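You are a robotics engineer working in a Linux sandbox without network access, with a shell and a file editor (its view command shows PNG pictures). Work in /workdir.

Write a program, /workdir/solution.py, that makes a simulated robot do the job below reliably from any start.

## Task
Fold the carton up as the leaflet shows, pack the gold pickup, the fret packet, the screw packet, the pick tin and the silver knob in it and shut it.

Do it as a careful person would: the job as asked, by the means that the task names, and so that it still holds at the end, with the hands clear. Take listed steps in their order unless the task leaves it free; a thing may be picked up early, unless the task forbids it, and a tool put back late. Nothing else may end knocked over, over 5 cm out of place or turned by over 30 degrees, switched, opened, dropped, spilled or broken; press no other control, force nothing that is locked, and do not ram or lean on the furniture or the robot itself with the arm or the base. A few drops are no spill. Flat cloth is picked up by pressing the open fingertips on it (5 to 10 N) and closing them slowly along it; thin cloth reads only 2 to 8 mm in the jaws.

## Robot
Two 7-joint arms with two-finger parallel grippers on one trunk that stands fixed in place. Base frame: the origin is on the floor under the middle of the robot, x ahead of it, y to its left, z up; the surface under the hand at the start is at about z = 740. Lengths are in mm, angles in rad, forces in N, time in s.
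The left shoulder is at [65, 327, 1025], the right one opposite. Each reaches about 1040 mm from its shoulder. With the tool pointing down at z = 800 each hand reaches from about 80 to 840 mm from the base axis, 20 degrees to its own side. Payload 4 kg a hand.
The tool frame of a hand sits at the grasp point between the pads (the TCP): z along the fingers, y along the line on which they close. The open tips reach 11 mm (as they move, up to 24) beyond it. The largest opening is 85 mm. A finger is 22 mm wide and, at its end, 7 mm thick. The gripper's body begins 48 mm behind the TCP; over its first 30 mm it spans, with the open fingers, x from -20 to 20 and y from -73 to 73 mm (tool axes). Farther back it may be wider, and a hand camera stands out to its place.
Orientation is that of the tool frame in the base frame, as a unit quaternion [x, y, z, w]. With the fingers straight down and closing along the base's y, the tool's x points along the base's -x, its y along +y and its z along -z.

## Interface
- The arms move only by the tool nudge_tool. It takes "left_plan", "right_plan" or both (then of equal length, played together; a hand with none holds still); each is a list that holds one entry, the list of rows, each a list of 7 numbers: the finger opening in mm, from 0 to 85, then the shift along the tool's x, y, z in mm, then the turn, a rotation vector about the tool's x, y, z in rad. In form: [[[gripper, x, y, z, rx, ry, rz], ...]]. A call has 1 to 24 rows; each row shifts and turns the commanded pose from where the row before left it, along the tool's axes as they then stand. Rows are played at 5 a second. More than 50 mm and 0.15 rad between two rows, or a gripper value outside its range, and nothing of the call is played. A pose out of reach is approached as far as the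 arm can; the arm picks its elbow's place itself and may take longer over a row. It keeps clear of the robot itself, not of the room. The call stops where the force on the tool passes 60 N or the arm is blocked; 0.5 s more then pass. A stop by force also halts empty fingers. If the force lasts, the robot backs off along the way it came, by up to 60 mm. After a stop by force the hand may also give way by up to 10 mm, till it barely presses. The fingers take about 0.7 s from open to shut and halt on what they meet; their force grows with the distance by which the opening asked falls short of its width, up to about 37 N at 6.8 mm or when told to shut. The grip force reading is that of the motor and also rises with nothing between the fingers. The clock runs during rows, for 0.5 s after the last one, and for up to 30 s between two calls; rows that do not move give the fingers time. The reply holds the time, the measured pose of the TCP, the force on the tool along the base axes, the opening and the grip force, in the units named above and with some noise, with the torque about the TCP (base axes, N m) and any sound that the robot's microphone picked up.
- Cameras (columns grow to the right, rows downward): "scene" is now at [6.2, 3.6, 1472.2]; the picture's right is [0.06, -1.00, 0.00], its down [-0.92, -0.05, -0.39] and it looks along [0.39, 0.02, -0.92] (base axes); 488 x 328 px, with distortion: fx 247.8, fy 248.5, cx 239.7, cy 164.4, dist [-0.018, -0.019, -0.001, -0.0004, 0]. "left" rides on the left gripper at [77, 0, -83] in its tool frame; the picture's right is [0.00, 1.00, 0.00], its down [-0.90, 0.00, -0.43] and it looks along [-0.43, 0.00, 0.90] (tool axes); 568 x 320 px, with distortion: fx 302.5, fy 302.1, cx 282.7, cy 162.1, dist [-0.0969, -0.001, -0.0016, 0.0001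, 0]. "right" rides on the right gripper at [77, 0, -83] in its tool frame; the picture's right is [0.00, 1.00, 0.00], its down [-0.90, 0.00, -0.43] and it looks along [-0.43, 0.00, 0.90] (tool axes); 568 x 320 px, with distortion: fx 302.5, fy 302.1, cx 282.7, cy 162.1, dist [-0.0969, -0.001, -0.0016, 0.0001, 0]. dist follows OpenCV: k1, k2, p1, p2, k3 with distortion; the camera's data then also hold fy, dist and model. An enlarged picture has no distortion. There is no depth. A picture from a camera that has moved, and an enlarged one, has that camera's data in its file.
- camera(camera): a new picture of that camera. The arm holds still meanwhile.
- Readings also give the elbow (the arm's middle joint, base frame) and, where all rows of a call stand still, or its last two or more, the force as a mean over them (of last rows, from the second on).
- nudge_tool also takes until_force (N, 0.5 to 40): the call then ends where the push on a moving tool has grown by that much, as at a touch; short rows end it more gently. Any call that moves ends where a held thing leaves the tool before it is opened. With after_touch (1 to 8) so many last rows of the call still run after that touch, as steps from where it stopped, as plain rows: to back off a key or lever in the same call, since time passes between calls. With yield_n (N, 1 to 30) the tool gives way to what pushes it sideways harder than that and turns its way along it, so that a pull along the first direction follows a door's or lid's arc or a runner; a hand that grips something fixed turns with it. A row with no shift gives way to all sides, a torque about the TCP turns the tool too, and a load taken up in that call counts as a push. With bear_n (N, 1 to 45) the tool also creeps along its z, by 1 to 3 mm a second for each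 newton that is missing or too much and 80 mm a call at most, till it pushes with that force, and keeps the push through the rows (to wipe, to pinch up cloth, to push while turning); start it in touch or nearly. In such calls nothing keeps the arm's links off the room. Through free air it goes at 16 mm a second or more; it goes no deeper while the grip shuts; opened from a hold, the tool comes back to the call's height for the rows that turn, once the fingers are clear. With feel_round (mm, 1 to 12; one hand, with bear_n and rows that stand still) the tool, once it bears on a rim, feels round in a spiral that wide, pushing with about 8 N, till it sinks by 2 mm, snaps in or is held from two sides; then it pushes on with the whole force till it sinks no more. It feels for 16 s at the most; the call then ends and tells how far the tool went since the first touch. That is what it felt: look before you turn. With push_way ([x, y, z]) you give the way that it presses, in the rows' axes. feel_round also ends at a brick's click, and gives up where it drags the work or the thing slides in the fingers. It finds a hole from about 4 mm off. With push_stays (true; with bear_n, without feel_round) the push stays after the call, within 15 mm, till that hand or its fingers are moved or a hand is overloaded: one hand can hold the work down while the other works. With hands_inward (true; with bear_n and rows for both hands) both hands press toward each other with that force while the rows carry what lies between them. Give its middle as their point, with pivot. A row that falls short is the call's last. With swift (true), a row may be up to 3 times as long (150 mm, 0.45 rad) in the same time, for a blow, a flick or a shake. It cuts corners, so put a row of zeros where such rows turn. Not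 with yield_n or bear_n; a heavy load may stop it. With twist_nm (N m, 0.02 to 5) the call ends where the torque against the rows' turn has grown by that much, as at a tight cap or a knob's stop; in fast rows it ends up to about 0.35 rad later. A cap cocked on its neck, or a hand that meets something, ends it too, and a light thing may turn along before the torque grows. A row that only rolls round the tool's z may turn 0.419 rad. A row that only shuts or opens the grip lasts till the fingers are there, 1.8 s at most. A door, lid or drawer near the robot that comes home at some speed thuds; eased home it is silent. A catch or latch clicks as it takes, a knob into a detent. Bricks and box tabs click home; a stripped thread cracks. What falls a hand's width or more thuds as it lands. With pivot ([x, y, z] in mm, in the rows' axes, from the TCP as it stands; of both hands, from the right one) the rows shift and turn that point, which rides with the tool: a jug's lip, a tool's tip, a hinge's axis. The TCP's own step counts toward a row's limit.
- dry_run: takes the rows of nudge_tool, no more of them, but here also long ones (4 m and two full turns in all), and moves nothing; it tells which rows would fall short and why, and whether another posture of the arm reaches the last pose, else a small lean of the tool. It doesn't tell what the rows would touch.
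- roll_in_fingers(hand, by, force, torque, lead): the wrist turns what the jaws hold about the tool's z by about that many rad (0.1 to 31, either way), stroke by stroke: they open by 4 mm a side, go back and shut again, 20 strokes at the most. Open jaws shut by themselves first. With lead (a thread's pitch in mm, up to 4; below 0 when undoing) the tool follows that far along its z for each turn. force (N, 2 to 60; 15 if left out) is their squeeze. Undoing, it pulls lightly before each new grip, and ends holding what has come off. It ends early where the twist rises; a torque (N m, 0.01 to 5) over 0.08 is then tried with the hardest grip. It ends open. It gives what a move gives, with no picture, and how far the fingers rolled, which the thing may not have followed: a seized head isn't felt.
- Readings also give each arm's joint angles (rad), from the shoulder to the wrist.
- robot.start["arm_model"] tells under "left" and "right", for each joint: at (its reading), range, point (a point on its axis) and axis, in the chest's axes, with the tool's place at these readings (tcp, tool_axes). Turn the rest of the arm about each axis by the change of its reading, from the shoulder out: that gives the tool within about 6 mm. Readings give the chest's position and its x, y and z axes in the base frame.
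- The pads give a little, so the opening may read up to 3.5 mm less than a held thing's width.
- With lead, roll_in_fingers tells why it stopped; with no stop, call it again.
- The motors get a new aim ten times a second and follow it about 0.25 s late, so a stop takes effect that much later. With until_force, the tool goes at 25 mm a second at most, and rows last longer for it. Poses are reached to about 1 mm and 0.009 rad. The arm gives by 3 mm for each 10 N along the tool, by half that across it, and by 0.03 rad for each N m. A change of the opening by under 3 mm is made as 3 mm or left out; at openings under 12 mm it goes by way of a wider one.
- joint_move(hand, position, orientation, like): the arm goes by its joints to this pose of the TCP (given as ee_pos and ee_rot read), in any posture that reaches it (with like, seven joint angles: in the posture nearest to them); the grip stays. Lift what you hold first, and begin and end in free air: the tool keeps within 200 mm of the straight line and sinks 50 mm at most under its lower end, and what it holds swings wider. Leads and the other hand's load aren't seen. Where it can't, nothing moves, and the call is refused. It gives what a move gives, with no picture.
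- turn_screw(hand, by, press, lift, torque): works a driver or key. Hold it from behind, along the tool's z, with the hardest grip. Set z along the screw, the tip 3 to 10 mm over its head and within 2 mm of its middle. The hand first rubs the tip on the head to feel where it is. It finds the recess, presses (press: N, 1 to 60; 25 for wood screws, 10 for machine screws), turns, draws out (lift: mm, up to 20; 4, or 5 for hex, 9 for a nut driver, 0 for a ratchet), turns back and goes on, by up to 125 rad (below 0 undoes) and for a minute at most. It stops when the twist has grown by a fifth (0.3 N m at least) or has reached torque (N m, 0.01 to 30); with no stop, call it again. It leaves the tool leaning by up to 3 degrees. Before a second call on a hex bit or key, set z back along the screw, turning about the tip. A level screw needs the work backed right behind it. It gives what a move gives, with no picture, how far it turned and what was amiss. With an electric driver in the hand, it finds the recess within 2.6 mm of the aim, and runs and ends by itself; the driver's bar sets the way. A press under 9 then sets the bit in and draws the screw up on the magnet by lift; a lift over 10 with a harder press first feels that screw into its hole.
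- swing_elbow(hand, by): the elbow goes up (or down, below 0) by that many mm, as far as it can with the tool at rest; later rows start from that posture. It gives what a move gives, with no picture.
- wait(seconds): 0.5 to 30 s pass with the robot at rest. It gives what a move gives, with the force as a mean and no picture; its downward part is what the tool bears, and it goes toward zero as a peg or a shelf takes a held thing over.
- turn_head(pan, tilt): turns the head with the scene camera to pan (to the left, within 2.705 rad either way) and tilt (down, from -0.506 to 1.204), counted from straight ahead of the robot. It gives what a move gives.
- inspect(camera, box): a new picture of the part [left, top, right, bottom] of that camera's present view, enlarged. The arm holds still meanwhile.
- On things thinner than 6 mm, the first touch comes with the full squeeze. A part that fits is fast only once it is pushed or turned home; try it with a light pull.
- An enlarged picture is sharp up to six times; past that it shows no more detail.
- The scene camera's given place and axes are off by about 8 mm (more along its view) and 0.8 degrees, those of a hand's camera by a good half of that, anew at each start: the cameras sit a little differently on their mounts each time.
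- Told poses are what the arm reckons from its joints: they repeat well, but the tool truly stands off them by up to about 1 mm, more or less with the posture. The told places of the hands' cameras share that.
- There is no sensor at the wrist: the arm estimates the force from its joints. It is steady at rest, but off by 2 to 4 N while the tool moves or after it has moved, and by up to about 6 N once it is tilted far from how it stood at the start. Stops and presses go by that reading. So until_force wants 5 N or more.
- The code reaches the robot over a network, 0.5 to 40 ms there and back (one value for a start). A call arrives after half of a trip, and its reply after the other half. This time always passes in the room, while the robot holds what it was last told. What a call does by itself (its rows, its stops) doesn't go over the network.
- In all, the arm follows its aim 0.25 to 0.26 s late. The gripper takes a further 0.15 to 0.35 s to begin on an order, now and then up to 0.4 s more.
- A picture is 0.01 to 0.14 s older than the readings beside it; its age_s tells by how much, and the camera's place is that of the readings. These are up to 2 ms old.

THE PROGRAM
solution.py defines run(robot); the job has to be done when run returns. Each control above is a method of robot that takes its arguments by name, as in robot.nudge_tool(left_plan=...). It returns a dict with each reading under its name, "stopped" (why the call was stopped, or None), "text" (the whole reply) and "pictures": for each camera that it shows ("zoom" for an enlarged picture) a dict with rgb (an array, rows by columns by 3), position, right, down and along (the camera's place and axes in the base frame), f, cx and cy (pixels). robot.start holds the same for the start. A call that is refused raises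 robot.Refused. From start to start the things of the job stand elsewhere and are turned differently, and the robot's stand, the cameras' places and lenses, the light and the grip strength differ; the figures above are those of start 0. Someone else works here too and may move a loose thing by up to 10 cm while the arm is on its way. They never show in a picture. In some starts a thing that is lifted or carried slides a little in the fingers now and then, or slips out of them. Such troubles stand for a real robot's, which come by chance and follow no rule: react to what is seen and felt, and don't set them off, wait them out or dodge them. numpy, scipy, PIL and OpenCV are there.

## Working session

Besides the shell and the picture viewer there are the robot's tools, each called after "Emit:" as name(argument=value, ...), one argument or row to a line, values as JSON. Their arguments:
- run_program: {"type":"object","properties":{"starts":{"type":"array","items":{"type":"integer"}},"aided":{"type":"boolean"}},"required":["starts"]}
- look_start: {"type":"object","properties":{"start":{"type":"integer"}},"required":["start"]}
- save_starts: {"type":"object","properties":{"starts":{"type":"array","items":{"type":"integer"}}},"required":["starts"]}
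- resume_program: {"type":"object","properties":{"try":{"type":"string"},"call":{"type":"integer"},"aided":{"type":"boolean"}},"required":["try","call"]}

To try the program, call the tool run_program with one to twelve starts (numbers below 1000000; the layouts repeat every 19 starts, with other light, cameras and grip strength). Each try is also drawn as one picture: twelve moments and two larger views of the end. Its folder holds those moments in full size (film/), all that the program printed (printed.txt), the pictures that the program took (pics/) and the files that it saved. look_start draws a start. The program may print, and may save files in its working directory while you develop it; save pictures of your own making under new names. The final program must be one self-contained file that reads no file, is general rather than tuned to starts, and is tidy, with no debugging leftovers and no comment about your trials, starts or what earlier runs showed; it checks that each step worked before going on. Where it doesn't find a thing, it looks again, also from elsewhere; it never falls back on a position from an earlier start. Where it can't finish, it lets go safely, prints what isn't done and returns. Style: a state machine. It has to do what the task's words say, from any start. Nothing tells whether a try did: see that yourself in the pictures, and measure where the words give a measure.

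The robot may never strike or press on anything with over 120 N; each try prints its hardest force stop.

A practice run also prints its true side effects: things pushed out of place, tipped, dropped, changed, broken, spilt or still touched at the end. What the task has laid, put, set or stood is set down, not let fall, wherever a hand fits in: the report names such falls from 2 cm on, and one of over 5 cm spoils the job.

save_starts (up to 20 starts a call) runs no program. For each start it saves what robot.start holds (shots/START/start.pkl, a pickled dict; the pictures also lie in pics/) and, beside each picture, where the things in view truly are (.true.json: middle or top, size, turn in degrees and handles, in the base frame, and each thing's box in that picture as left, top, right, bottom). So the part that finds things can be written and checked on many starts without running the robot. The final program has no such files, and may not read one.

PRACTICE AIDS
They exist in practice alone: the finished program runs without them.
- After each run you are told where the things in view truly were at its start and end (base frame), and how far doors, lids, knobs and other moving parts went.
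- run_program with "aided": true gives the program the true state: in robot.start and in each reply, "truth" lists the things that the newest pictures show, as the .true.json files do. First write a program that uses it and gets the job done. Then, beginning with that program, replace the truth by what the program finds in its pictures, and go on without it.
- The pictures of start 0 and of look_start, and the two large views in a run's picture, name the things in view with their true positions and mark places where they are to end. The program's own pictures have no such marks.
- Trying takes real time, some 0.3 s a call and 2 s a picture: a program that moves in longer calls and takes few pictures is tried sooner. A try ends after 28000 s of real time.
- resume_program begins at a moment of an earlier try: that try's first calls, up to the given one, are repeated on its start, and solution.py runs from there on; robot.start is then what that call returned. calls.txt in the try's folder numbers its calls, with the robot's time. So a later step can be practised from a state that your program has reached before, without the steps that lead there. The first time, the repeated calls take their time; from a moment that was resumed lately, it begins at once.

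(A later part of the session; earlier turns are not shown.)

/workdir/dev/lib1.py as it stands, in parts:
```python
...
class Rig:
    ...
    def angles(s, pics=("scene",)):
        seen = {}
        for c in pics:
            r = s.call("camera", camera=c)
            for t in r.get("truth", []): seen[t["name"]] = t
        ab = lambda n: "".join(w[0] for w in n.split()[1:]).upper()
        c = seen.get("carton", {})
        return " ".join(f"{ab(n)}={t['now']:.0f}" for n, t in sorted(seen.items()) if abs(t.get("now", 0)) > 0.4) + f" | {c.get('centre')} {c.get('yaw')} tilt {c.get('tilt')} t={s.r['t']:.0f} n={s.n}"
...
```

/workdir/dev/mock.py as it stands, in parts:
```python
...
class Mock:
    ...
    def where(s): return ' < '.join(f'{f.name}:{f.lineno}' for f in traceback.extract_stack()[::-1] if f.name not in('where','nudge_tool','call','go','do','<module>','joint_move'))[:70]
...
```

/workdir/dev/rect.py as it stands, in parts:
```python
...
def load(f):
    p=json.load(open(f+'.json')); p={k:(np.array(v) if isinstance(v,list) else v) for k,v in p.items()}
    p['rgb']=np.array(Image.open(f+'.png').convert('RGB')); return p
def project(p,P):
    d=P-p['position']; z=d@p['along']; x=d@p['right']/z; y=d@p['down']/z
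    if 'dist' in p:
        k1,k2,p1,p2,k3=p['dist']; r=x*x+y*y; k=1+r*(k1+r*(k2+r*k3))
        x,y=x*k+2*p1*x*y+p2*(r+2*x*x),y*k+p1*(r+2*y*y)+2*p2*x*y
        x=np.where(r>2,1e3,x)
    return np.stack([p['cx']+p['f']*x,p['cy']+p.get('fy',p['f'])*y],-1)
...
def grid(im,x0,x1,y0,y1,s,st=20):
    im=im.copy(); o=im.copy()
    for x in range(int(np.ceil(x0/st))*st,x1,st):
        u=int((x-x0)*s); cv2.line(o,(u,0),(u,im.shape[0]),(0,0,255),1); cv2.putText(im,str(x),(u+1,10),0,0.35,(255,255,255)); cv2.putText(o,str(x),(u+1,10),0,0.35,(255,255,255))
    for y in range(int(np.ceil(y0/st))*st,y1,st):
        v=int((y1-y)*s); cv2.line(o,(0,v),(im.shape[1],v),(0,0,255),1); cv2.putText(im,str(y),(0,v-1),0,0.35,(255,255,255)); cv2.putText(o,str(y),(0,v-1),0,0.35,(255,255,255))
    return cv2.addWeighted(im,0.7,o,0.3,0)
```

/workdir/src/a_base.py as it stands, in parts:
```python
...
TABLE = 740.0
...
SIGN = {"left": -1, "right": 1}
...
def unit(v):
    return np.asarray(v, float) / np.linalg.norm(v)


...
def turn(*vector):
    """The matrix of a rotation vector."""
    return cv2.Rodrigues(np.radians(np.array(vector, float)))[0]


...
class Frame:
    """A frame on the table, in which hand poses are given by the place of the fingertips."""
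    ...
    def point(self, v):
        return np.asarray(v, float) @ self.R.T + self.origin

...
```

View /workdir/tmp/m.png

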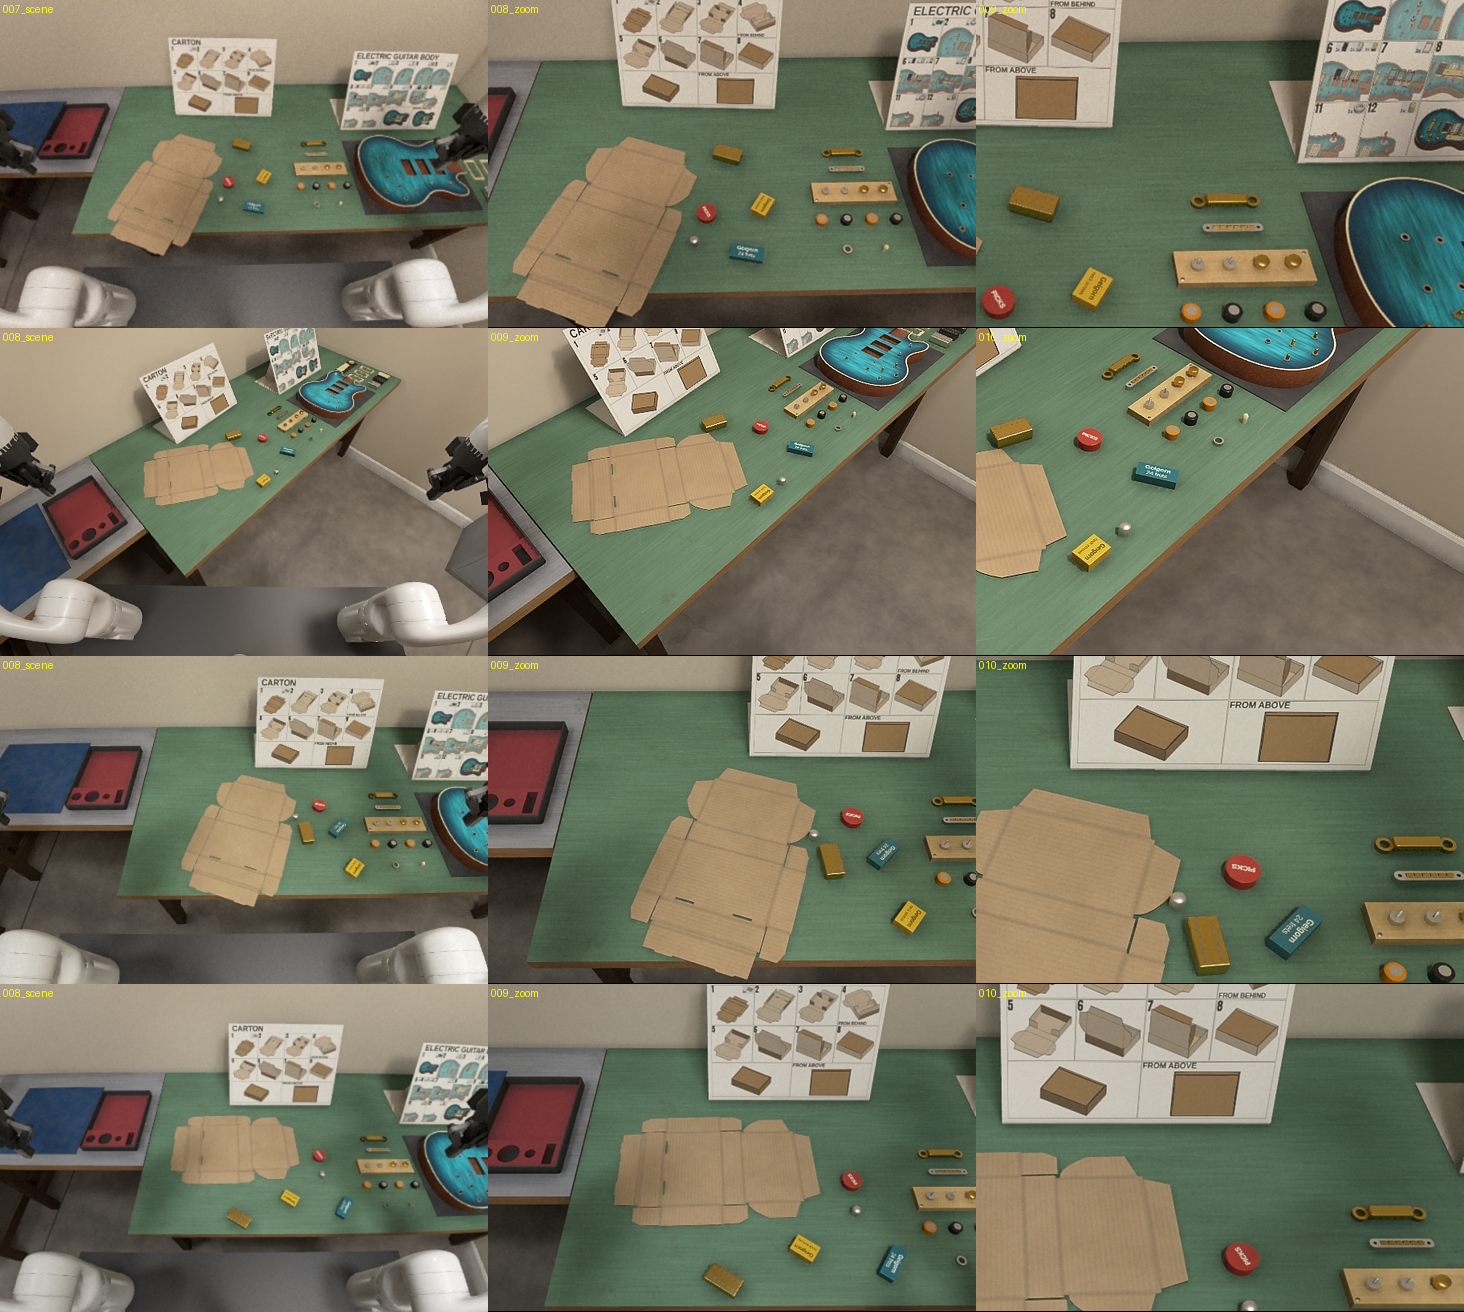

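View /workdir/tmp/m2.png

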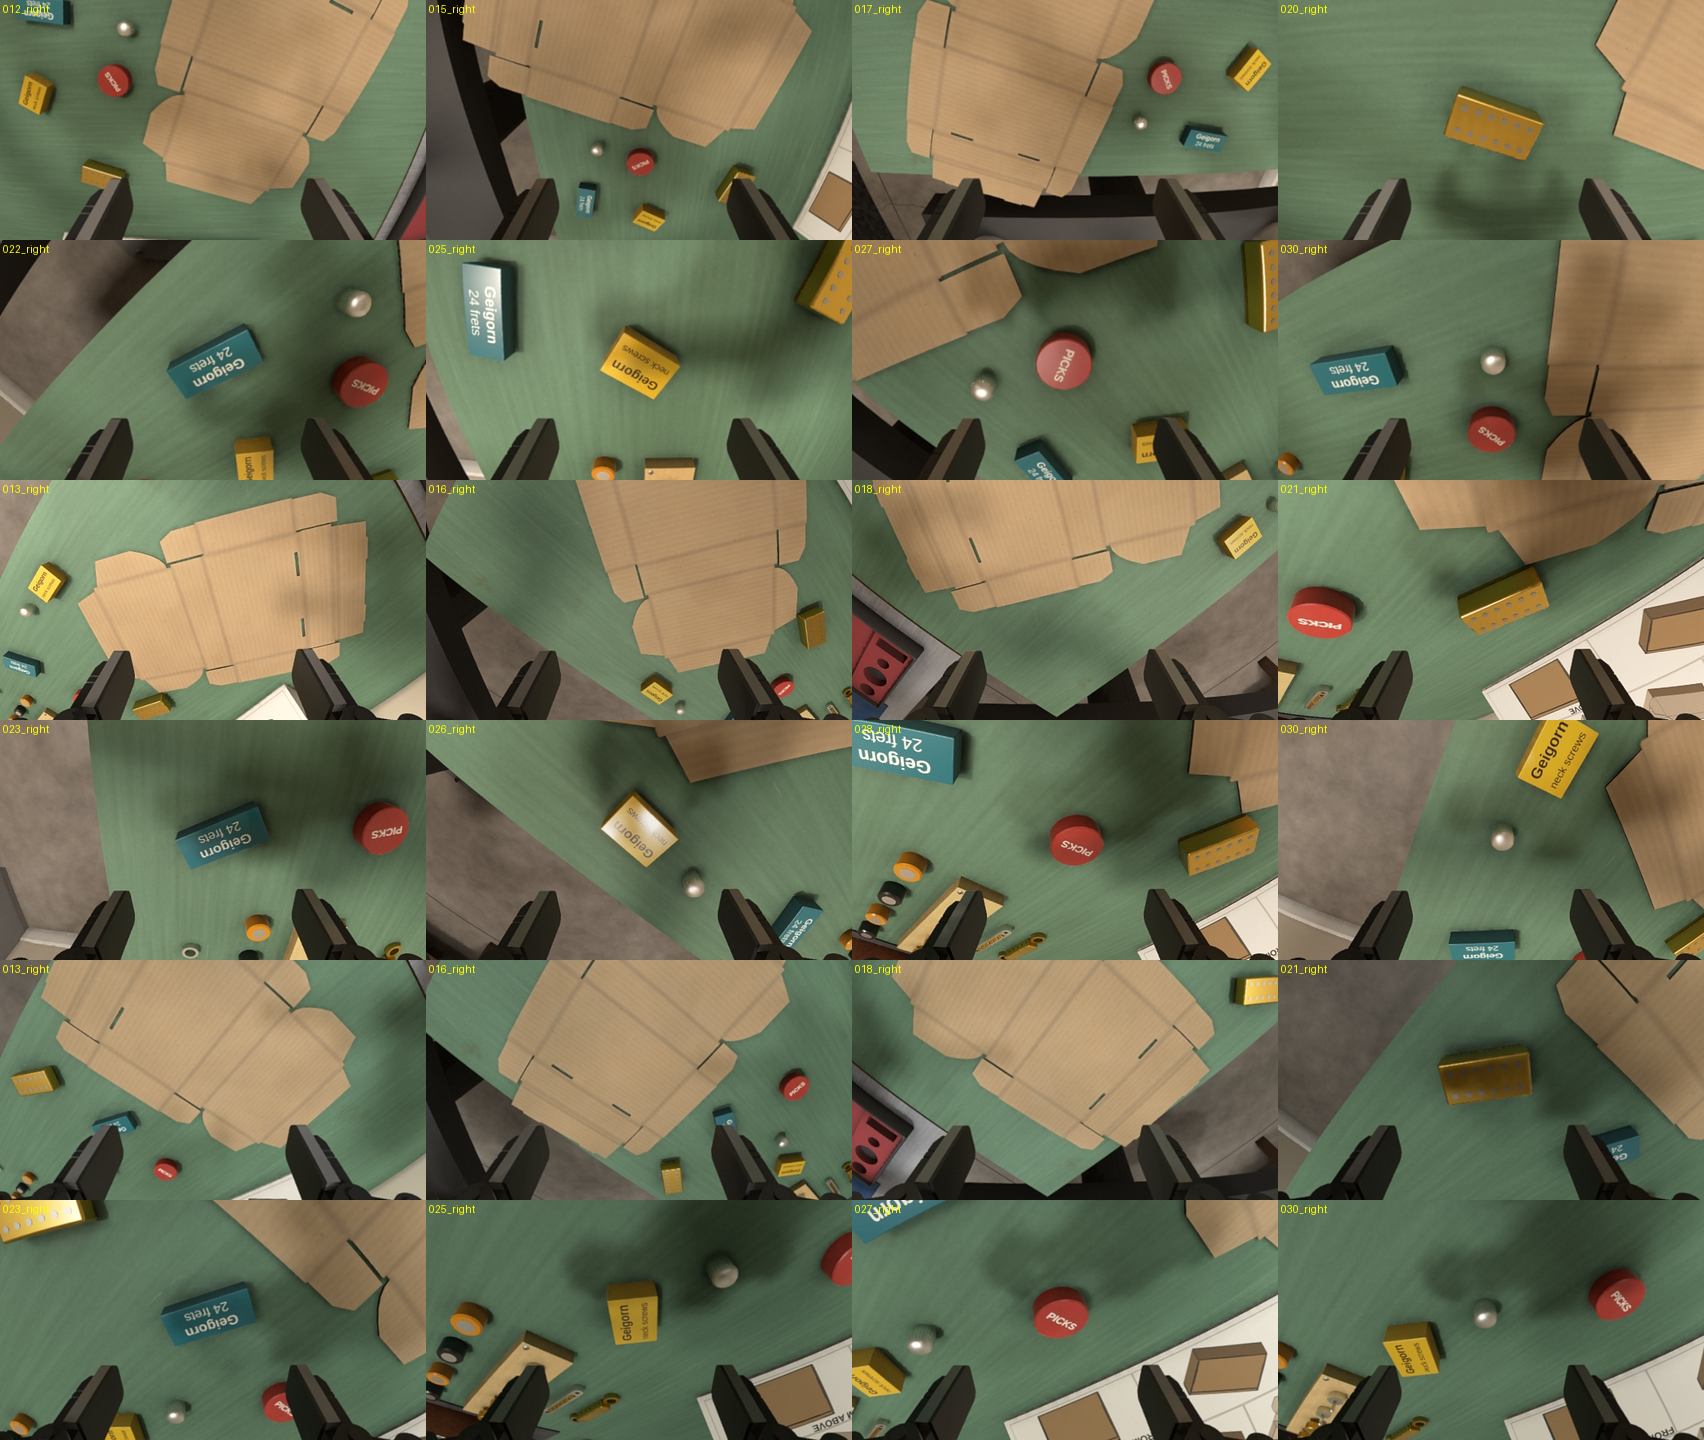

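```bash
cd /workdir; cat > src/b_carton.py <<'E'

# ---------------------------------------------------------------- the carton

CARD = 2.8
MID = CARD / 2
SIDE_X, SIDE_HEIGHT, EAR_Y = 101.5, 47.8, 65.8
BASE_Y, WALL, WALL_TOP, FRONT_EDGE = 69.1, 47.0, 6.9, 167.3
LID, FLAP, WING_X, WING = 128.2, 39.2, 97.2, 39.1
LID_Y, FLAP_Y = BASE_Y + WALL, BASE_Y + WALL + LID


class Panel(NamedTuple):
    parent: str
    hinge: tuple
    outward: tuple
    outline: np.ndarray


def band(half_near, near, half_far, far):
    return np.array([(-half_near, near), (half_near, near), (half_far, far), (-half_far, far)])


def blank_panels():
    """The panels of the flat blank, each after the one that it hangs on."""
    inner = LID_Y + WALL_TOP
    panels = {
        "base": Panel("", (0, 0), (1, 0), band(SIDE_X, -BASE_Y, SIDE_X, BASE_Y)),
        "front wall": Panel("base", (0, -BASE_Y), (0, -1), band(103, -BASE_Y, 103, -LID_Y)),
        "wall top": Panel("front wall", (0, -LID_Y), (0, -1), band(100, -LID_Y, 100, -inner)),
        "inner wall": Panel("wall top", (0, -inner), (0, -1), band(99.5, -inner, 96.5, -FRONT_EDGE)),
        "back wall": Panel("base", (0, BASE_Y), (0, 1), band(SIDE_X, BASE_Y, SIDE_X, LID_Y)),
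        "lid": Panel("back wall", (0, LID_Y), (0, 1), band(WING_X, LID_Y, WING_X, FLAP_Y)),
        "flap": Panel("lid", (0, FLAP_Y), (0, 1), band(93, FLAP_Y, 81, FLAP_Y + FLAP))}
    side = [(SIDE_X, -EAR_Y), (SIDE_X + SIDE_HEIGHT, -EAR_Y), (SIDE_X + SIDE_HEIGHT, EAR_Y), (SIDE_X, EAR_Y)]
    front_ear = [(104.5, -EAR_Y), (147, -EAR_Y), (147, -104), (138, -125), (104.5, -125)]
    back_ear = [(104.5, EAR_Y), (147, EAR_Y), (147, 100), (137.5, 120), (104.5, 120)]
    wing = [(WING_X, 122.3), (105, 124), (112, 129), (121, 138), (129, 151), (WING_X + WING, 165),
            (WING_X + WING, 222.5), (WING_X, 238)]
    for hand, s in SIGN.items():
        mirror = np.array([s, 1])
        panels[hand + " side"] = Panel("base", (s * SIDE_X, 0), (s, 0), mirror * side)
        panels[hand + " front ear"] = Panel(hand + " side", (0, -EAR_Y), (0, -1), mirror * front_ear)
        panels[hand + " back ear"] = Panel(hand + " side", (0, EAR_Y), (0, 1), mirror * back_ear)
        panels[hand + " wing"] = Panel("lid", (s * WING_X, 0), (s, 0), mirror * wing)
    return panels


PANELS = blank_panels()


def fold(angles, name, points):
    """Where points of a flat panel come to lie at these crease angles."""
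    while name != "base":
        panel = PANELS[name]
        hinge, (x, y), a = np.array([*panel.hinge, MID]), panel.outward, angles.get(name, 0.0)
        points, name = (points - hinge) @ turn(y * a, -x * a, 0).T + hinge, panel.parent
    return points


def prism(outline, *levels):
    return np.vstack([np.c_[outline, np.full(len(outline), z)] for z in levels])


def slabs(angles):
    """The corners of each panel."""
    return [fold(angles, name, prism(panel.outline, 0, CARD)) for name, panel in PANELS.items()]


def rim(outline, spacing):
    """Points along a polygon's sides, short of its corners, and the sides' directions."""
    points, ways = [], []
    for a, b in zip(outline, np.roll(outline, -1, 0)):
        count = int(np.linalg.norm(b - a) / spacing)
        points += [a + (b - a) * (i + 1) / (count + 1) for i in range(count)]
        ways += [unit(b - a)] * count
    return np.array(points), np.array(ways)

E
cat > src/c_vision.py <<'E'

# ---------------------------------------------------------------- pictures

class Camera:
    """What has been learnt about a camera: its true seat on the mount and how it renders the table."""

    def __init__(self, spread):
        self.mount, self.spread, self.green = np.zeros(6), np.repeat(spread, 3), None


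class Picture:
    def __init__(self, data, camera):
        self.data, self.camera = data, camera
        self.axes = np.array([data["right"], data["down"], data["along"]], float)
        self.rgb = cv2.GaussianBlur(np.asarray(data["rgb"], np.float32), (0, 0), 0.7) + 4
        red, green, blue = cv2.split(np.log(self.rgb))
        tone = np.dstack([green - red, green - blue])
        if camera.green is None:
            camera.green = self.commonest_green(tone)
        self.tone = tone - camera.green
        self.table = np.hypot(self.tone[..., 0] / 0.13, self.tone[..., 1] / 0.16) < 1
        self.card = np.hypot((self.tone[..., 0] + 0.41) / 0.17, (self.tone[..., 1] - 0.07) / 0.2) < 1

    @staticmethod
    def commonest_green(tone):
        a, b = tone.reshape(-1, 2).T
        counts, across, down = np.histogram2d(a, b, 50, [[0.04, 0.54], [0.1, 0.6]])
        i, j = np.unravel_index(ndimage.gaussian_filter(counts, 2).argmax(), counts.shape)
        return np.array([across[i], down[j]], np.float32) + 0.005

    def seat(self, mount=None):
        mount = self.camera.mount if mount is None else mount
        return self.data["position"] + mount[:3] @ self.axes, turn(*mount[3:]) @ self.axes

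    def project(self, points, mount=None):
        position, axes = self.seat(mount)
        d = (points - position) @ axes.T
        x, y = np.moveaxis(d[..., :2] / np.maximum(d[..., 2:], 1), -1, 0)
        k1, k2, p1, p2, k3 = self.data.get("dist", np.zeros(5))
        r = np.minimum(x * x + y * y, 2)
        k = 1 + r * (k1 + r * (k2 + r * k3))
        x, y = x * k + 2 * p1 * x * y + p2 * (r + 2 * x * x), y * k + p1 * (r + 2 * y * y) + 2 * p2 * x * y
        return np.stack([self.data["cx"] + self.data["f"] * x,
                         self.data["cy"] + self.data.get("fy", self.data["f"]) * y], -1)

    def cast(self, points, height=0.0):
        """Where the rays through these points meet a level plane over the table."""
        position = self.seat()[0]
        return position + (points - position) * (TABLE + height - position[2]) / (points[..., 2:] - position[2])

    def scale(self, point):
        """Pixels to the mm at a point."""
        position, axes = self.seat()
        return self.data["f"] / ((point - position) @ axes[2])

    @staticmethod
    def sample(image, pixels, outside=0.0):
        return cv2.remap(image.astype(np.float32), pixels.astype(np.float32), None, cv2.INTER_LINEAR,
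                         borderValue=outside)

    def cover(self, solids):
        """The mask of convex solids given by their corners."""
        return hulls(self.table.shape, [self.project(s) for s in solids])


def hulls(shape, polygons):
    mask = np.zeros(shape, np.uint8)
    for corners in polygons:
        hull = cv2.convexHull(np.round(16 * np.clip(corners, -1e4, 1e4)).astype(np.int32))
        cv2.fillConvexPoly(mask, hull, 1, shift=4)
    return mask


CELL = 4.0
GRID_X, GRID_Y = np.arange(100, 1100, CELL), np.arange(-640, 640, CELL)
GRID = np.stack(np.broadcast_arrays(GRID_X[:, None], GRID_Y, TABLE), -1)


def cells(points):
    """Column and row of points in the table's grid."""
    return (points[..., 1::-1] - [GRID_Y[0], GRID_X[0]]) / CELL


def search_carton(picture, angles, guess, yaws):
    """The place at which the carton's shape best matches the card seen against the table."""
    seen = picture.sample(picture.card * 1.0 - picture.table, picture.project(GRID))
    half, best = 90, (-np.inf, None)
    seen = np.pad(seen, half)
    for yaw in yaws:
        frame = Frame(*guess[:2], yaw)
        shape = hulls((2 * half + 1,) * 2,
                      [cells(picture.cast(frame.point(s))) - cells(frame.origin) + half for s in slabs(angles)])
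        template = 2.0 * shape - cv2.dilate(shape, np.ones((11, 11), np.uint8))
        _, score, _, (j, i) = cv2.minMaxLoc(cv2.matchTemplate(seen, template.astype(np.float32), cv2.TM_CCORR))
        best = max(best, (score / abs(template).sum(), (GRID_X[i], GRID_Y[j], yaw)))
    return np.array(best[1], float), best[0]


def outline_marks(picture, frame, angles, names, span):
    """Pairs points on the outline of these panels with the border of the table's colour nearby.

    Gives the points in the carton's frame, the pixels found and the outline's outward normals.
    """
    points, normals = [], []
    for name in names:
        flat, ways = rim(PANELS[name].outline, 5)
        low, high, ahead = (fold(angles, name, prism(p, z)) for p, z in ((flat, 0), (flat, CARD), (flat + ways, 0)))
        a, b, c = (picture.project(frame.point(p)) for p in (low, high, ahead))
        across = (c - a)[:, ::-1] * [1, -1] / np.linalg.norm(c - a + 1e-9, axis=1, keepdims=True)
        for n in (across, -across):
            points.append(np.where(((b - a) * n).sum(1, keepdims=True) > 0, high, low))
            normals.append(n)
    points, normals = np.vstack(points), np.vstack(normals)
    pixels, scale = picture.project(frame.point(points)), picture.scale(frame.origin)
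    cover = picture.cover([frame.point(s) for s in slabs(angles)])
    beyond = pixels[:, None] + normals[:, None] * np.array([[2.0], [2 + 3 * scale], [2 + 6 * scale]])
    outer = picture.sample(cover, beyond, 1).max(1) < 0.5
    points, normals, pixels = points[outer], normals[outer], pixels[outer]
    if not len(points):
        return points, pixels, normals

    steps = np.arange(-round(span * scale) - 4, round(span * scale) + 4.1, 0.5)
    line = pixels[:, None] + steps[:, None] * normals[:, None]
    greenness = np.clip(picture.sample(picture.tone[..., 0], line), -0.5, 0.1)
    rise = ndimage.gaussian_filter1d(greenness, 2, order=1)
    table, card = picture.sample(picture.table, line), picture.sample(picture.card, line)
    rise *= (np.roll(table, -6, 1) > 0.5) & (np.roll(np.maximum(card, greenness < -0.25), 6, 1) > 0.5)
    rise[:, :7] = rise[:, -7:] = 0
    found = rise.max(1) > 0.02
    peak = np.clip(rise - 0.6 * rise.max(1, keepdims=True), 0, None)
    peak *= abs(np.arange(len(steps)) - rise.argmax(1)[:, None]) < 5
    offset = peak[found] @ steps / peak[found].sum(1)
    return points[found], pixels[found] + offset[:, None] * normals[found], normals[found]


def fit_outline(pictures, place, angles, names=tuple(PANELS), free_place=True, free_mount=False, spans=(12, 5, 3)):
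    """Fits the carton's place, the camera's seat or both to the outline in pictures of one camera.

    Gives the place and how many points of the outline were met within 2 mm.
    """
    camera = pictures[0].camera
    values = np.r_[place, camera.mount, 0.0]
    free = np.r_[[free_place] * 3, [free_mount] * 6, True]

    def misses(v):
        frame = Frame(*v[:3])
        return np.concatenate([((p.project(frame.point(points), v[3:9]) - pixels) * normals).sum(1)
                               / p.scale(frame.origin) + v[9] for p, (points, pixels, normals) in zip(pictures, marks)])

    def residuals(x):
        values[free] = x
        miss = misses(values)
        return np.r_[miss / (1 + (miss / (span / 4)) ** 2) ** 0.25 / 2, values[3:9] / camera.spread, values[9],
                     (values[:3] - place) / 100]

    for span in spans:
        marks = [outline_marks(p, Frame(*values[:3]), angles, names, span) for p in pictures]
        values[free] = optimize.least_squares(residuals, values[free], method="trf", x_scale="jac", max_nfev=15).x
        camera.mount = values[3:9].copy()
    return values[:3], int((abs(misses(values)) < 2).sum())

E
cat > dev/t1.py <<'E'
import sys,glob,json,time; sys.path.insert(0,'/workdir/dev')
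exec(''.join(open(f'/workdir/src/{n}.py').read() for n in ('a_base','b_carton','c_vision')))
np.set_printoptions(precision=1,suppress=True,linewidth=200)
from rect import load
def truth(s):
    T={}
    for f in glob.glob(f'/workdir/shots/{s%19}/pics/*.true.json'):
        for t in json.load(open(f))['things']: T[t['name']]=t
    return T
if __name__=='__main__':
  for s in (19,22,23,31,32,35):
    P=[p[:-4] for p in sorted(glob.glob(f'/workdir/runs/037_start{s}/pics/*.png')) if '/000_' not in p]
    T=truth(s); c=T['carton']; tp=np.array([*c['centre'][:2],c['yaw']])
    S=Camera([6,0.7]); H=Camera([4,0.4])
    full=Picture(load(P[0]),S); z=Picture(load(P[1]),S)
    t0=time.time(); pl,sc=search_carton(full,{},(450,150),np.arange(-180,180,5.)); t1=time.time()
    pl2,n=fit_outline([z],pl,{}); t2=time.time()
    hs=[Picture(load(p),H) for p in P[4:7]]
    pl3,n3=fit_outline(hs,pl2,{},spans=(25,12)); pl3,n3=fit_outline(hs,pl3,{},free_mount=True,spans=(12,5,3,3))
    z0=pl2-pl3
    _,n4=fit_outline([z],pl3,{},free_place=False,free_mount=True,spans=(25,12,5,3))
    print(s,S.green.round(2)*10,H.green.round(2)*10,f'{sc:.2f}',pl-tp,pl2-tp,n,'hand',pl3-tp,n3,H.mount,'scene',S.mount,n4,f'{t1-t0:.1f} {t2-t1:.1f} {time.time()-t2:.1f}')
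E
python dev/t1.py
```

```text
19 [2.  2.4] [1.8 2.8] 0.87 [-5. 12.  0.] [-6.4  9.6  1. ] 209 hand [ 1.9 -0.2 -0.6] 424 [-2.5 -4.   6.2 -0.4 -0.2 -0.1] scene [ 1.3 -3.5  5.6  0.2 -0.7 -1.3] 208 1.1 0.2 2.4
22 [2.1 2.4] [2.2 2.4] 0.92 [ 1.  2. -1.] [ 0.8 -0.4  0.1] 247 hand [ 0.1 -0.7 -0.1] 504 [ 2.7 -0.8 -9.1 -0.3 -0.2 -0.1] scene [-2.7 -4.1  4.1  0.3 -0.2 -0.1] 248 0.9 0.2 2.5
23 [2.  2.4] [1.6 2.4] 0.92 [ 8. -6.  1.] [ 6.2 -5.  -0.8] 254 hand [-0.7  0.9  0.4] 524 [-1.1 -3.8  1.4 -0.1 -0.4 -0.2] scene [ 0.9  6.8 -2.7 -0.3  0.3  1. ] 258 1.1 0.2 2.1
31 [2.2 2.4] [2.4 2.1] 0.86 [ 7.  8. -2.] [6.8 6.3 0.3] 216 hand [ 0.7  0.7 -0. ] 447 [ 2.3  1.4 -3.4  0.2  0.   0.1] scene [ 2.9 -0.1  0.4  0.3 -0.2 -0.1] 220 1.3 0.3 2.0
32 [2.4 2.4] [2.4 2.4] 0.87 [  2. -15.  -1.] [  0.8 -17.3   0.6] 243 hand [-0.7 -0.   0.6] 490 [ 3.1 -0.3  4.9  0.1 -0.3 -0.1] scene [-13.6  -0.9   7.5   0.2   0.3  -0.2] 237 0.9 0.2 2.3
35 [2.4 2.1] [2.6 2.1] 0.92 [ 0.  1. -2.] [ 0.1  0.5 -0.5] 268 hand [-0.3  0.  -0.6] 492 [-0.1  5.7 -2.4 -0.2 -0.1 -0. ] scene [-5.9  3.  13.  -0.1 -0.4 -0.1] 272 0.8 0.3 2.4
```

```bash
cd /workdir; cat > dev/t2.py <<'E'
import sys; sys.path.insert(0,'/workdir/dev')
from t1 import *
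import collections,pickle
R=collections.defaultdict(list); ST=collections.defaultdict(list); CAL={}
for s in (19,22,23,31,32,35):
    P=[p[:-4] for p in sorted(glob.glob(f'/workdir/runs/037_start{s}/pics/*.png')) if '/000_' not in p]
    T=truth(s); c=T['carton']; tp=np.array([*c['centre'][:2],c['yaw']])
    S=Camera([6,0.7]); H=Camera([4,0.4])
    full=Picture(load(P[0]),S); z=Picture(load(P[1]),S); hs=[Picture(load(p),H) for p in P[4:7]]
    pl,n3=fit_outline(hs,tp,{},free_mount=True,spans=(15,5,3,3))
    fit_outline([z],pl,{},free_place=False,free_mount=True,spans=(25,12,5,3))
    CAL[s]=(pl,S.mount,S.green,H.mount,H.green)
    F=Frame(*pl)
    for p in hs:
        pts,px,nn=outline_marks(p,F,{},PANELS,4)
        m=((px-p.project(F.point(pts)))*nn).sum(1)/p.scale(F.origin)
        for q,e in zip(pts,m): R[(round(abs(q[0])/12)*12,round(q[1]/12)*12)].append(e)
    for p,k in [(Picture(load(f),S),'S') for f in P[1:4]]+[(Picture(load(f),H),'H') for f in P[4:]]:
        L=np.log(p.rgb.mean(2)); L0=np.median(L[p.table])
        for n,t in T.items():
            if n in('gold pickup','fret packet','screw packet','pick tin','silver knob','carton'):
                G=Frame(*t['centre'][:2],t['yaw']); a,b,h=t['size']; f=0.3 if n in('pick tin','silver knob') else 0.42
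                m=p.cover([G.point(prism(band(a*f,-b*f,a*f,b*f),h*0.2,h*0.9))])>0
                if k=='H': m[230:]=0
                if m.sum()>15: ST[n,k].append(np.percentile(np.c_[p.tone[m],L[m]-L0],[15,50,85],axis=0))
pickle.dump(CAL,open('/workdir/tmp/cal.pkl','wb'))
print([(k,round(float(np.median(v)),1)) for k,v in sorted(R.items(),key=lambda kv:kv[0][::-1]) if len(v)>6 and abs(np.median(v))>0.7], np.median(np.concatenate(list(R.values()))))
np.set_printoptions(precision=2)
for k,v in sorted(ST.items()):
    v=np.array(v); print(k,len(v),'p15',np.median(v[:,0],0),'p50',np.median(v[:,1],0),'p85',np.median(v[:,2],0),'range of p50',v[:,1].min(0),v[:,1].max(0))
E
python dev/t2.py
```

```text
[((48, -168), 2.2), ((60, -168), 2.2), ((72, -168), 1.4), ((96, 120), 1.2), ((108, 120), 0.9), ((120, 120), 0.9), ((132, 120), 0.8)] 0.06831272435891636
('carton', 'H') 24 p15 [-0.41  0.04  0.28] p50 [-0.4   0.05  0.32] p85 [-0.39  0.06  0.36] range of p50 [-0.44  0.04 -0.01] [-0.37  0.1   0.51]
('carton', 'S') 14 p15 [-0.4   0.03  0.38] p50 [-0.4   0.04  0.4 ] p85 [-0.39  0.05  0.42] range of p50 [-0.41  0.04  0.26] [-0.38  0.06  0.52]
('fret packet', 'H') 22 p15 [-0.09 -0.26 -0.39] p50 [ 0.28 -0.23 -0.06] p85 [ 0.39 -0.17  0.34] range of p50 [-0.33 -0.27 -0.51] [0.45 0.03 0.36]
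('fret packet', 'S') 14 p15 [-0.03 -0.26 -0.21] p50 [ 0.27 -0.22 -0.07] p85 [ 0.43 -0.19  0.34] range of p50 [ 0.18 -0.26 -0.78] [ 0.43 -0.2  -0.01]
('gold pickup', 'H') 24 p15 [-0.47  0.39 -0.41] p50 [-0.42  0.71  0.01] p85 [-0.27  0.82  0.07] range of p50 [-0.53  0.04 -0.67] [-0.24  1.02  0.92]
('gold pickup', 'S') 15 p15 [-0.5   0.31 -0.54] p50 [-0.45  0.59  0.01] p85 [-0.31  0.78  0.05] range of p50 [-0.48  0.47 -0.19] [-0.38  0.69  0.07]
('pick tin', 'H') 26 p15 [-1.16 -0.1  -0.17] p50 [-1.1  -0.06 -0.06] p85 [-0.67 -0.03  0.23] range of p50 [-1.17 -0.19 -1.04] [-0.54  0.14  0.64]
('pick tin', 'S') 16 p15 [-1.19 -0.12 -0.07] p50 [-1.13 -0.06 -0.02] p85 [-0.62 -0.04  0.38] range of p50 [-1.16 -0.08 -0.08] [-1.02 -0.04  0.09]
('screw packet', 'H') 22 p15 [-0.46  0.71 -0.36] p50 [-0.43  0.87  0.23] p85 [-0.41  1.    0.37] range of p50 [-0.49  0.04 -0.46] [-0.29  1.14  0.5 ]
('screw packet', 'S') 15 p15 [-0.45  0.82  0.01] p50 [-0.43  0.94  0.31] p85 [-0.42  1.11  0.35] range of p50 [-0.45  0.81  0.17] [-0.36  1.06  0.41]
('silver knob', 'H') 27 p15 [-0.3  -0.18 -0.07] p50 [-0.26 -0.08  0.32] p85 [-0.18  0.01  0.67] range of p50 [-0.29 -0.12 -0.23] [-0.1   0.08  0.48]
('silver knob', 'S') 16 p15 [-0.27 -0.16 -0.06] p50 [-0.22 -0.08  0.3 ] p85 [-0.13 -0.    0.61] range of p50 [-0.26 -0.11  0.1 ] [-0.16 -0.05  0.48]
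```

```bash
cd /workdir; for r in 019 025 026 035; do echo "== $r"; cut -c1-175 runs/${r}_start14/printed.txt | sed 's/ tilt 0//; s/, 741.0//' | head -24; done
```

```text
== 019
[457.  179.2 740. ] -87.73433031766527
pin [-4.2  0.7 25.6] [-0.3 -0.8 11.2] [-0.9 -0.1  0.2]
lift [-0.5  0.3 -0.2] [-0.2 -0.6 11.1] RS=29 | [457.0, 179.0] -88.0 t=15 n=7
fold [ 9.1 -1.6  8.3] [ 2.7 -0.3  3.9] RBE=-18 RFE=-18 RS=143 | [457.0, 180.0] -87.0 t=18 n=9
held [ 6.6 -0.4  6. ] RBE=-28 RFE=-28 RS=146 | [458.0, 181.0] -87.0 t=29 n=11
free RBE=-12 RFE=-12 RS=87 | [458.0, 181.0] -87.0 t=31 n=13
pin [ 0.1 -6.1 19.3] [ 1.4  1.6 12.4] [-0.4 -0.5  0.5]
lift [-0.8 -0.4 -0.4] [ 1.5  1.6 12.4] LS=33 RFE=-12 RS=87 | [458.0, 181.0] -87.0 t=37 n=16
fold [-6.3 -1.3  2.5] [-2.4 -0.3  1.4] LBE=-10 LFE=-10 LS=140 RFE=-12 RS=87 | [458.0, 181.0] -88.0 t=41 n=18
held [-5.5 -0.4  1.8] LBE=-13 LFE=-13 LS=141 RFE=-12 RS=87 | [458.0, 181.0] -88.0 t=70 n=20
free LBE=-1 LFE=-1 LS=84 RFE=-12 RS=87 | [458.0, 181.0] -88.0 t=72 n=22
[458.  180.8 740. ] -87.72463105477709
ear -1 1 140 [ 0.4 -0.3  0.8] [ 0.4 -1.1  0.3] [0.5 1.4 7.9] LBE=133 LFE=-1 LS=85 RFE=-12 RS=86 | [458.0, 181.0] -88.0 t=78 n=26
free LBE=67 LS=83 RFE=-12 RS=86 | [458.0, 181.0] -88.0 t=80 n=28
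ear -1 -1 150 [ 0.4 -0.3 -2.1] [ 0.9 -0.6 -0. ] [1.  0.7 8.3] LBE=67 LFE=142 LS=84 RBE=-12 RS=86 | [458.0, 182.0] -88.0 t=86 n=31
free LBE=67 LFE=72 LS=82 RBE=-12 RS=86 | [458.0, 182.0] -88.0 t=88 n=33
ear 1 1 155 [ 0.2  1.1 -0.3] [-0.1 -0.7 -0. ] [-0.2 -1.1  6.5] LBE=67 LFE=72 LS=82 RBE=150 RS=82 | [458.0, 182.0] -88.0 t=94 n=36
free LBE=67 LFE=72 LS=82 RBE=77 RS=81 | [458.0, 182.0] -88.0 t=96 n=38
ear 1 -1 160 [-0.6  0.6 -1.9] [-1.  -0.1  0.3] [-0.8 -1.4  6.7] LBE=67 LFE=72 LS=82 RBE=77 RFE=155 RS=82 | [457.0, 182.0] -88.0 t=102 n=41
free LBE=67 LFE=72 LS=82 RBE=77 RFE=80 RS=81 | [457.0, 182.0] -88.0 t=104 n=43
LBE=67 LFE=72 LS=82 RBE=77 RFE=80 RS=81 | [457.0, 182.0, 742.0] -88.0 t=106 n=45
== 025
pre [ -0.7 -10.    1.7] [-1.   7.1 26.6]
up [ 0.1  0.3 -1. ] IW=3 LBE=67 LFE=72 LS=82 RBE=77 RFE=80 WT=8 | [457.0, 182.0] -88.0 t=114 n=4
set IW=3 LBE=67 LS=82 RBE=77 RFE=80 RS=81 | [457.0, 181.0] -88.0 t=116 n=6
lift [-0.  -1.9 -1.1] FW=21 IW=16 LBE=67 LFE=72 LS=82 RBE=77 RFE=80 RS=81 | [458.0, 181.0] -88.0 t=118 n=8
over [ 2.2 -7.6  9.9] [-3.8  1.   5.5] FW=95 IW=18 LBE=67 LS=77 RBE=77 RFE=126 RS=79 WT=49 | [458.0, 181.0] -88.0 t=119 n=10
free FW=47 IW=6 LBE=67 LS=77 RBE=77 RS=79 WT=22 | [459.0, 181.0] -88.0 t=122 n=15
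roll 6 [-2.8 -3.   1. ] [-0.2 -0.1  0.5] 50.1 FW=90 IW=10 LBE=67 LFE=96 LS=76 RBE=77 RFE=94 WT=33 | [459.0, 181.0] -88.0 t=126 n=17
roll 8 [ 1.5 -1.9  9. ] [ 1.9 -0.2  5.8] 40.9 FW=93 IW=21 LBE=67 LFE=109 RBE=77 RFE=109 RS=80 WT=51 | [459.0, 181.0] -88.0 t=128 n=21
roll 10 [ 4.6 -5.5 19. ] [-1.4  0.1 12.9] 34.4 FW=91 IW=61 LBE=67 LFE=106 RBE=77 RFE=106 RS=86 WT=42 | [459.0, 181.0] -88.0 t=130 n=25
roll 13 [ 1.2 -0.6  1.3] [-0.  -0.6  0.6] 19.9 FW=89 IW=80 LBE=67 LFE=90 RBE=77 RFE=90 RS=89 WT=82 | [459.0, 181.0] -88.0 t=132 n=29
pinch [ 2.  -0.5  6. ] 9.2 FW=90 IW=110 LBE=67 LFE=90 RBE=77 RFE=90 RS=89 WT=70 | [459.0, 181.0] -88.0 t=135 n=33
free FW=90 IW=108 LBE=67 LS=88 RBE=77 RFE=90 RS=89 WT=71 | [459.0, 181.0] -88.0 t=137 n=35
== 026
46 [ 0.1 -3.4  7.2] FW=90 LBE=67 LFE=90 LS=89 RBE=77 RFE=90 RS=89 WT=77 | [459.0, 181.0] -88.0 t=142 n=5
   > heard: click, click
42 [-1.  -5.3 12.2] FW=90 LBE=67 LFE=90 LS=89 RBE=77 RFE=90 RS=89 WT=81 | [459.0, 181.0] -88.0 t=143 n=7
38 [-1.2 -4.9 18.4] FW=91 LBE=67 LFE=91 LS=89 RBE=77 RFE=91 RS=89 WT=81 | [459.0, 181.0] -88.0 t=144 n=9
["right joints allow a turn about the tool's z of: [4.189, -2.967]"]
FW=90 LBE=67 LFE=90 LS=89 RBE=77 RFE=90 RS=89 WT=79 | [381.0, 180.0, 742.0] -90.0 t=150 n=14
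flick [-2.4  6.7  2.8] [ 0.7 -1.1  0.5] LBE=67 LS=89 LF=19 RBE=77 RS=89 | [382.0, 181.0, 742.0] -88.0 t=158 n=19
fold [ 1.6 -0.2  4.2] [1.4 0.  4.2] LBE=67 LS=89 LF=172 RBE=77 RS=89 | [382.0, 181.0, 742.0] -88.0 t=162 n=21
free LBE=67 LS=89 LF=103 RBE=77 RS=89 | [382.0, 181.0, 742.0] -88.0 t=173 n=24
flick [-8.1 -0.1  0.7] [-5.8 -0.2  2.3] LBE=67 LLW=23 LS=89 LF=103 RBE=77 RS=89 | [384.0, 183.0, 742.0] -88.0 t=182 n=30
fold [-4.7 -1.9  6.7] [-1.4 -0.3  4.9] LBE=67 LLW=172 LS=89 LF=103 RBE=77 RS=89 | [384.0, 184.0, 742.0] -88.0 t=185 n=32
free LBE=67 LLW=90 LS=89 LF=103 RBE=77 RS=89 | [384.0, 184.0, 742.0] -88.0 t=187 n=34
flick [8.4 1.3 1.9] [8.2 2.2 1.6] LBE=67 LLW=90 LS=89 LF=103 RBE=77 RLW=20 RS=89 | [384.0, 182.0, 742.0] -88.0 t=194 n=40
fold [4.4 1.8 1.8] [0.9 0.6 1.5] LBE=67 LLW=90 LS=89 LF=103 RBE=77 RLW=165 RS=89 | [384.0, 182.0, 742.0] -88.0 t=197 n=42
free LBE=67 LLW=90 LS=89 LF=103 RBE=77 RLW=97 RS=89 | [384.0, 182.0, 742.0] -88.0 t=205 n=45
LBE=67 LFE=90 LLW=90 LS=89 RBE=77 RFE=90 RLW=97 RS=89 | [383.0, 181.0, 742.0] -88.0 t=207 n=47
== 035
resynced right
pinch [-2.8  2.2 -3.5] BW=59 FW=90 IW=100 LBE=95 LLW=90 L=3 LF=47 RBE=96 WT=80 | [411.0, 183.0, 742.0] -89.0 t=242 n=5
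free BW=18 FW=90 IW=100 LBE=95 LFE=90 LLW=90 LS=89 RBE=96 WT=80 | [411.0, 183.0] -89.0 t=247 n=8
sweep [ 0.1 -0.5 -0.9] BW=30 FW=90 IW=100 LFE=90 LLW=90 L=1 LF=48 RBE=96 WT=80 | [411.0, 183.0] -89.0 t=252 n=10
sweep 11 [-0.7  1.2 -0.7] BW=57 FW=90 IW=100 LFE=90 LLW=90 L=7 LF=47 RBE=96 WT=80 | [411.0, 183.0] -88.0 t=254 n=12
sweep 15 [-0.   3.1  0.2] BW=91 FW=90 IW=100 LLW=90 L=15 LF=47 RBE=96 RLW=97 WT=80 | [408.0, 185.0] -87.0 t=256 n=14
LBE=95 LFE=90 LLW=90 LS=89 LF=47 RBE=96 RLW=97 RS=89 | [408.0, 184.0] -87.0 t=266 n=18
gold pickup -7.0 36.7 36.7 [ 0.6 -0.9 -1.2]
fret packet -103.0 30.0 30.0 [-0.6  0.  -0.6]
pick tin 0 43.7 43.7 [ 0.2 -0.4  1.8]
screw packet -50.0 36.1 36.1 [-0.2  0.9 -0.1]
silver knob 0 18.5 18.5 [-0.7 -0.9 -0.1]
LBE=95 LLW=90 LS=89 LF=47 RBE=96 RLW=98 RS=89 WT=80 | [406.0, 190.0] -84.0 t=324 n=36
push BW=91 FW=90 IW=100 LBE=95 LFE=90 LLW=90 LS=89 L=41 LF=45 RBE=96 RLW=98 RS=89 WT=80 | [405.0, 190.0] -84.0 t=330 n=40
down BW=91 FW=90 IW=100 LBE=95 LFE=90 LLW=90 LS=89 L=59 LF=44 RBE=96 RLW=98 RS=89 WT=80 | [404.0, 190.0] -84.0 t=332 n=44
take [-0.8 -1.5  0.9] BW=90 FW=90 IW=100 LBE=95 LFE=90 LLW=90 LS=89 L=60 LF=50 RBE=96 RLW=98 RS=89 WT=80 | [404.0, 190.0] -84.0 t=334 n=46
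left off BW=90 FW=90 IW=100 LBE=95 LFE=90 LLW=90 LS=89 L=61 LF=50 RBE=96 RLW=98 RS=89 WT=80 | [404.0, 190.0] -84.0 t=336 n=48
straddle [ 1.1 -0.8 -0.4] BW=90 FW=90 IW=100 LBE=95 LFE=90 LLW=90 LS=89 L=61 LF=50 RBE=96 RLW=98 RS=89 WT=80 | [404.0, 190.0] -84.0 t=338 n=50
bend [ 1.6 -5.1  2.1] [ 1.2  2.4 -1.7] BW=84 FW=90 IW=100 LBE=90 LFE=90 LLW=90 LS=89 L=70 LF=69 RBE=89 RLW=98 RS=89 WT=80 | [405.0, 190.0] -84.0 t=339 n=52
in [-0.  -8.9  6.5] [ 1.1  4.3 -0.5] BW=86 FW=90 IW=100 LBE=89 LFE=90 LLW=90 LS=89 L=82 LF=65 RBE=89 RLW=98 RS=89 | [407.0, 190.0] -84.0 t=342 n=54
deeper BW=88 FW=90 IW=100 LBE=89 LFE=90 LLW=90 LS=89 L=81 LF=65 RBE=89 RLW=98 RS=89 WT=79 | [407.0, 190.0] -84.0 t=342 n=58
right off BW=90 FW=90 IW=100 LBE=90 LFE=90 LLW=90 LS=89 L=78 LF=48 RBE=90 RLW=98 RS=89 WT=79 | [406.0, 190.0] -84.0 t=344 n=60
shut [-0.8 -0.3  8.6] BW=90 FW=90 IW=100 LBE=90 LFE=90 LLW=90 LS=89 L=86 LF=28 RBE=90 RLW=98 RS=89 WT=79 | [406.0, 190.0] -84.0 t=345 n=62
  STOP stopped in row 3 (left hand): the held thing left the tool; the commanded pose is now the measured o
```

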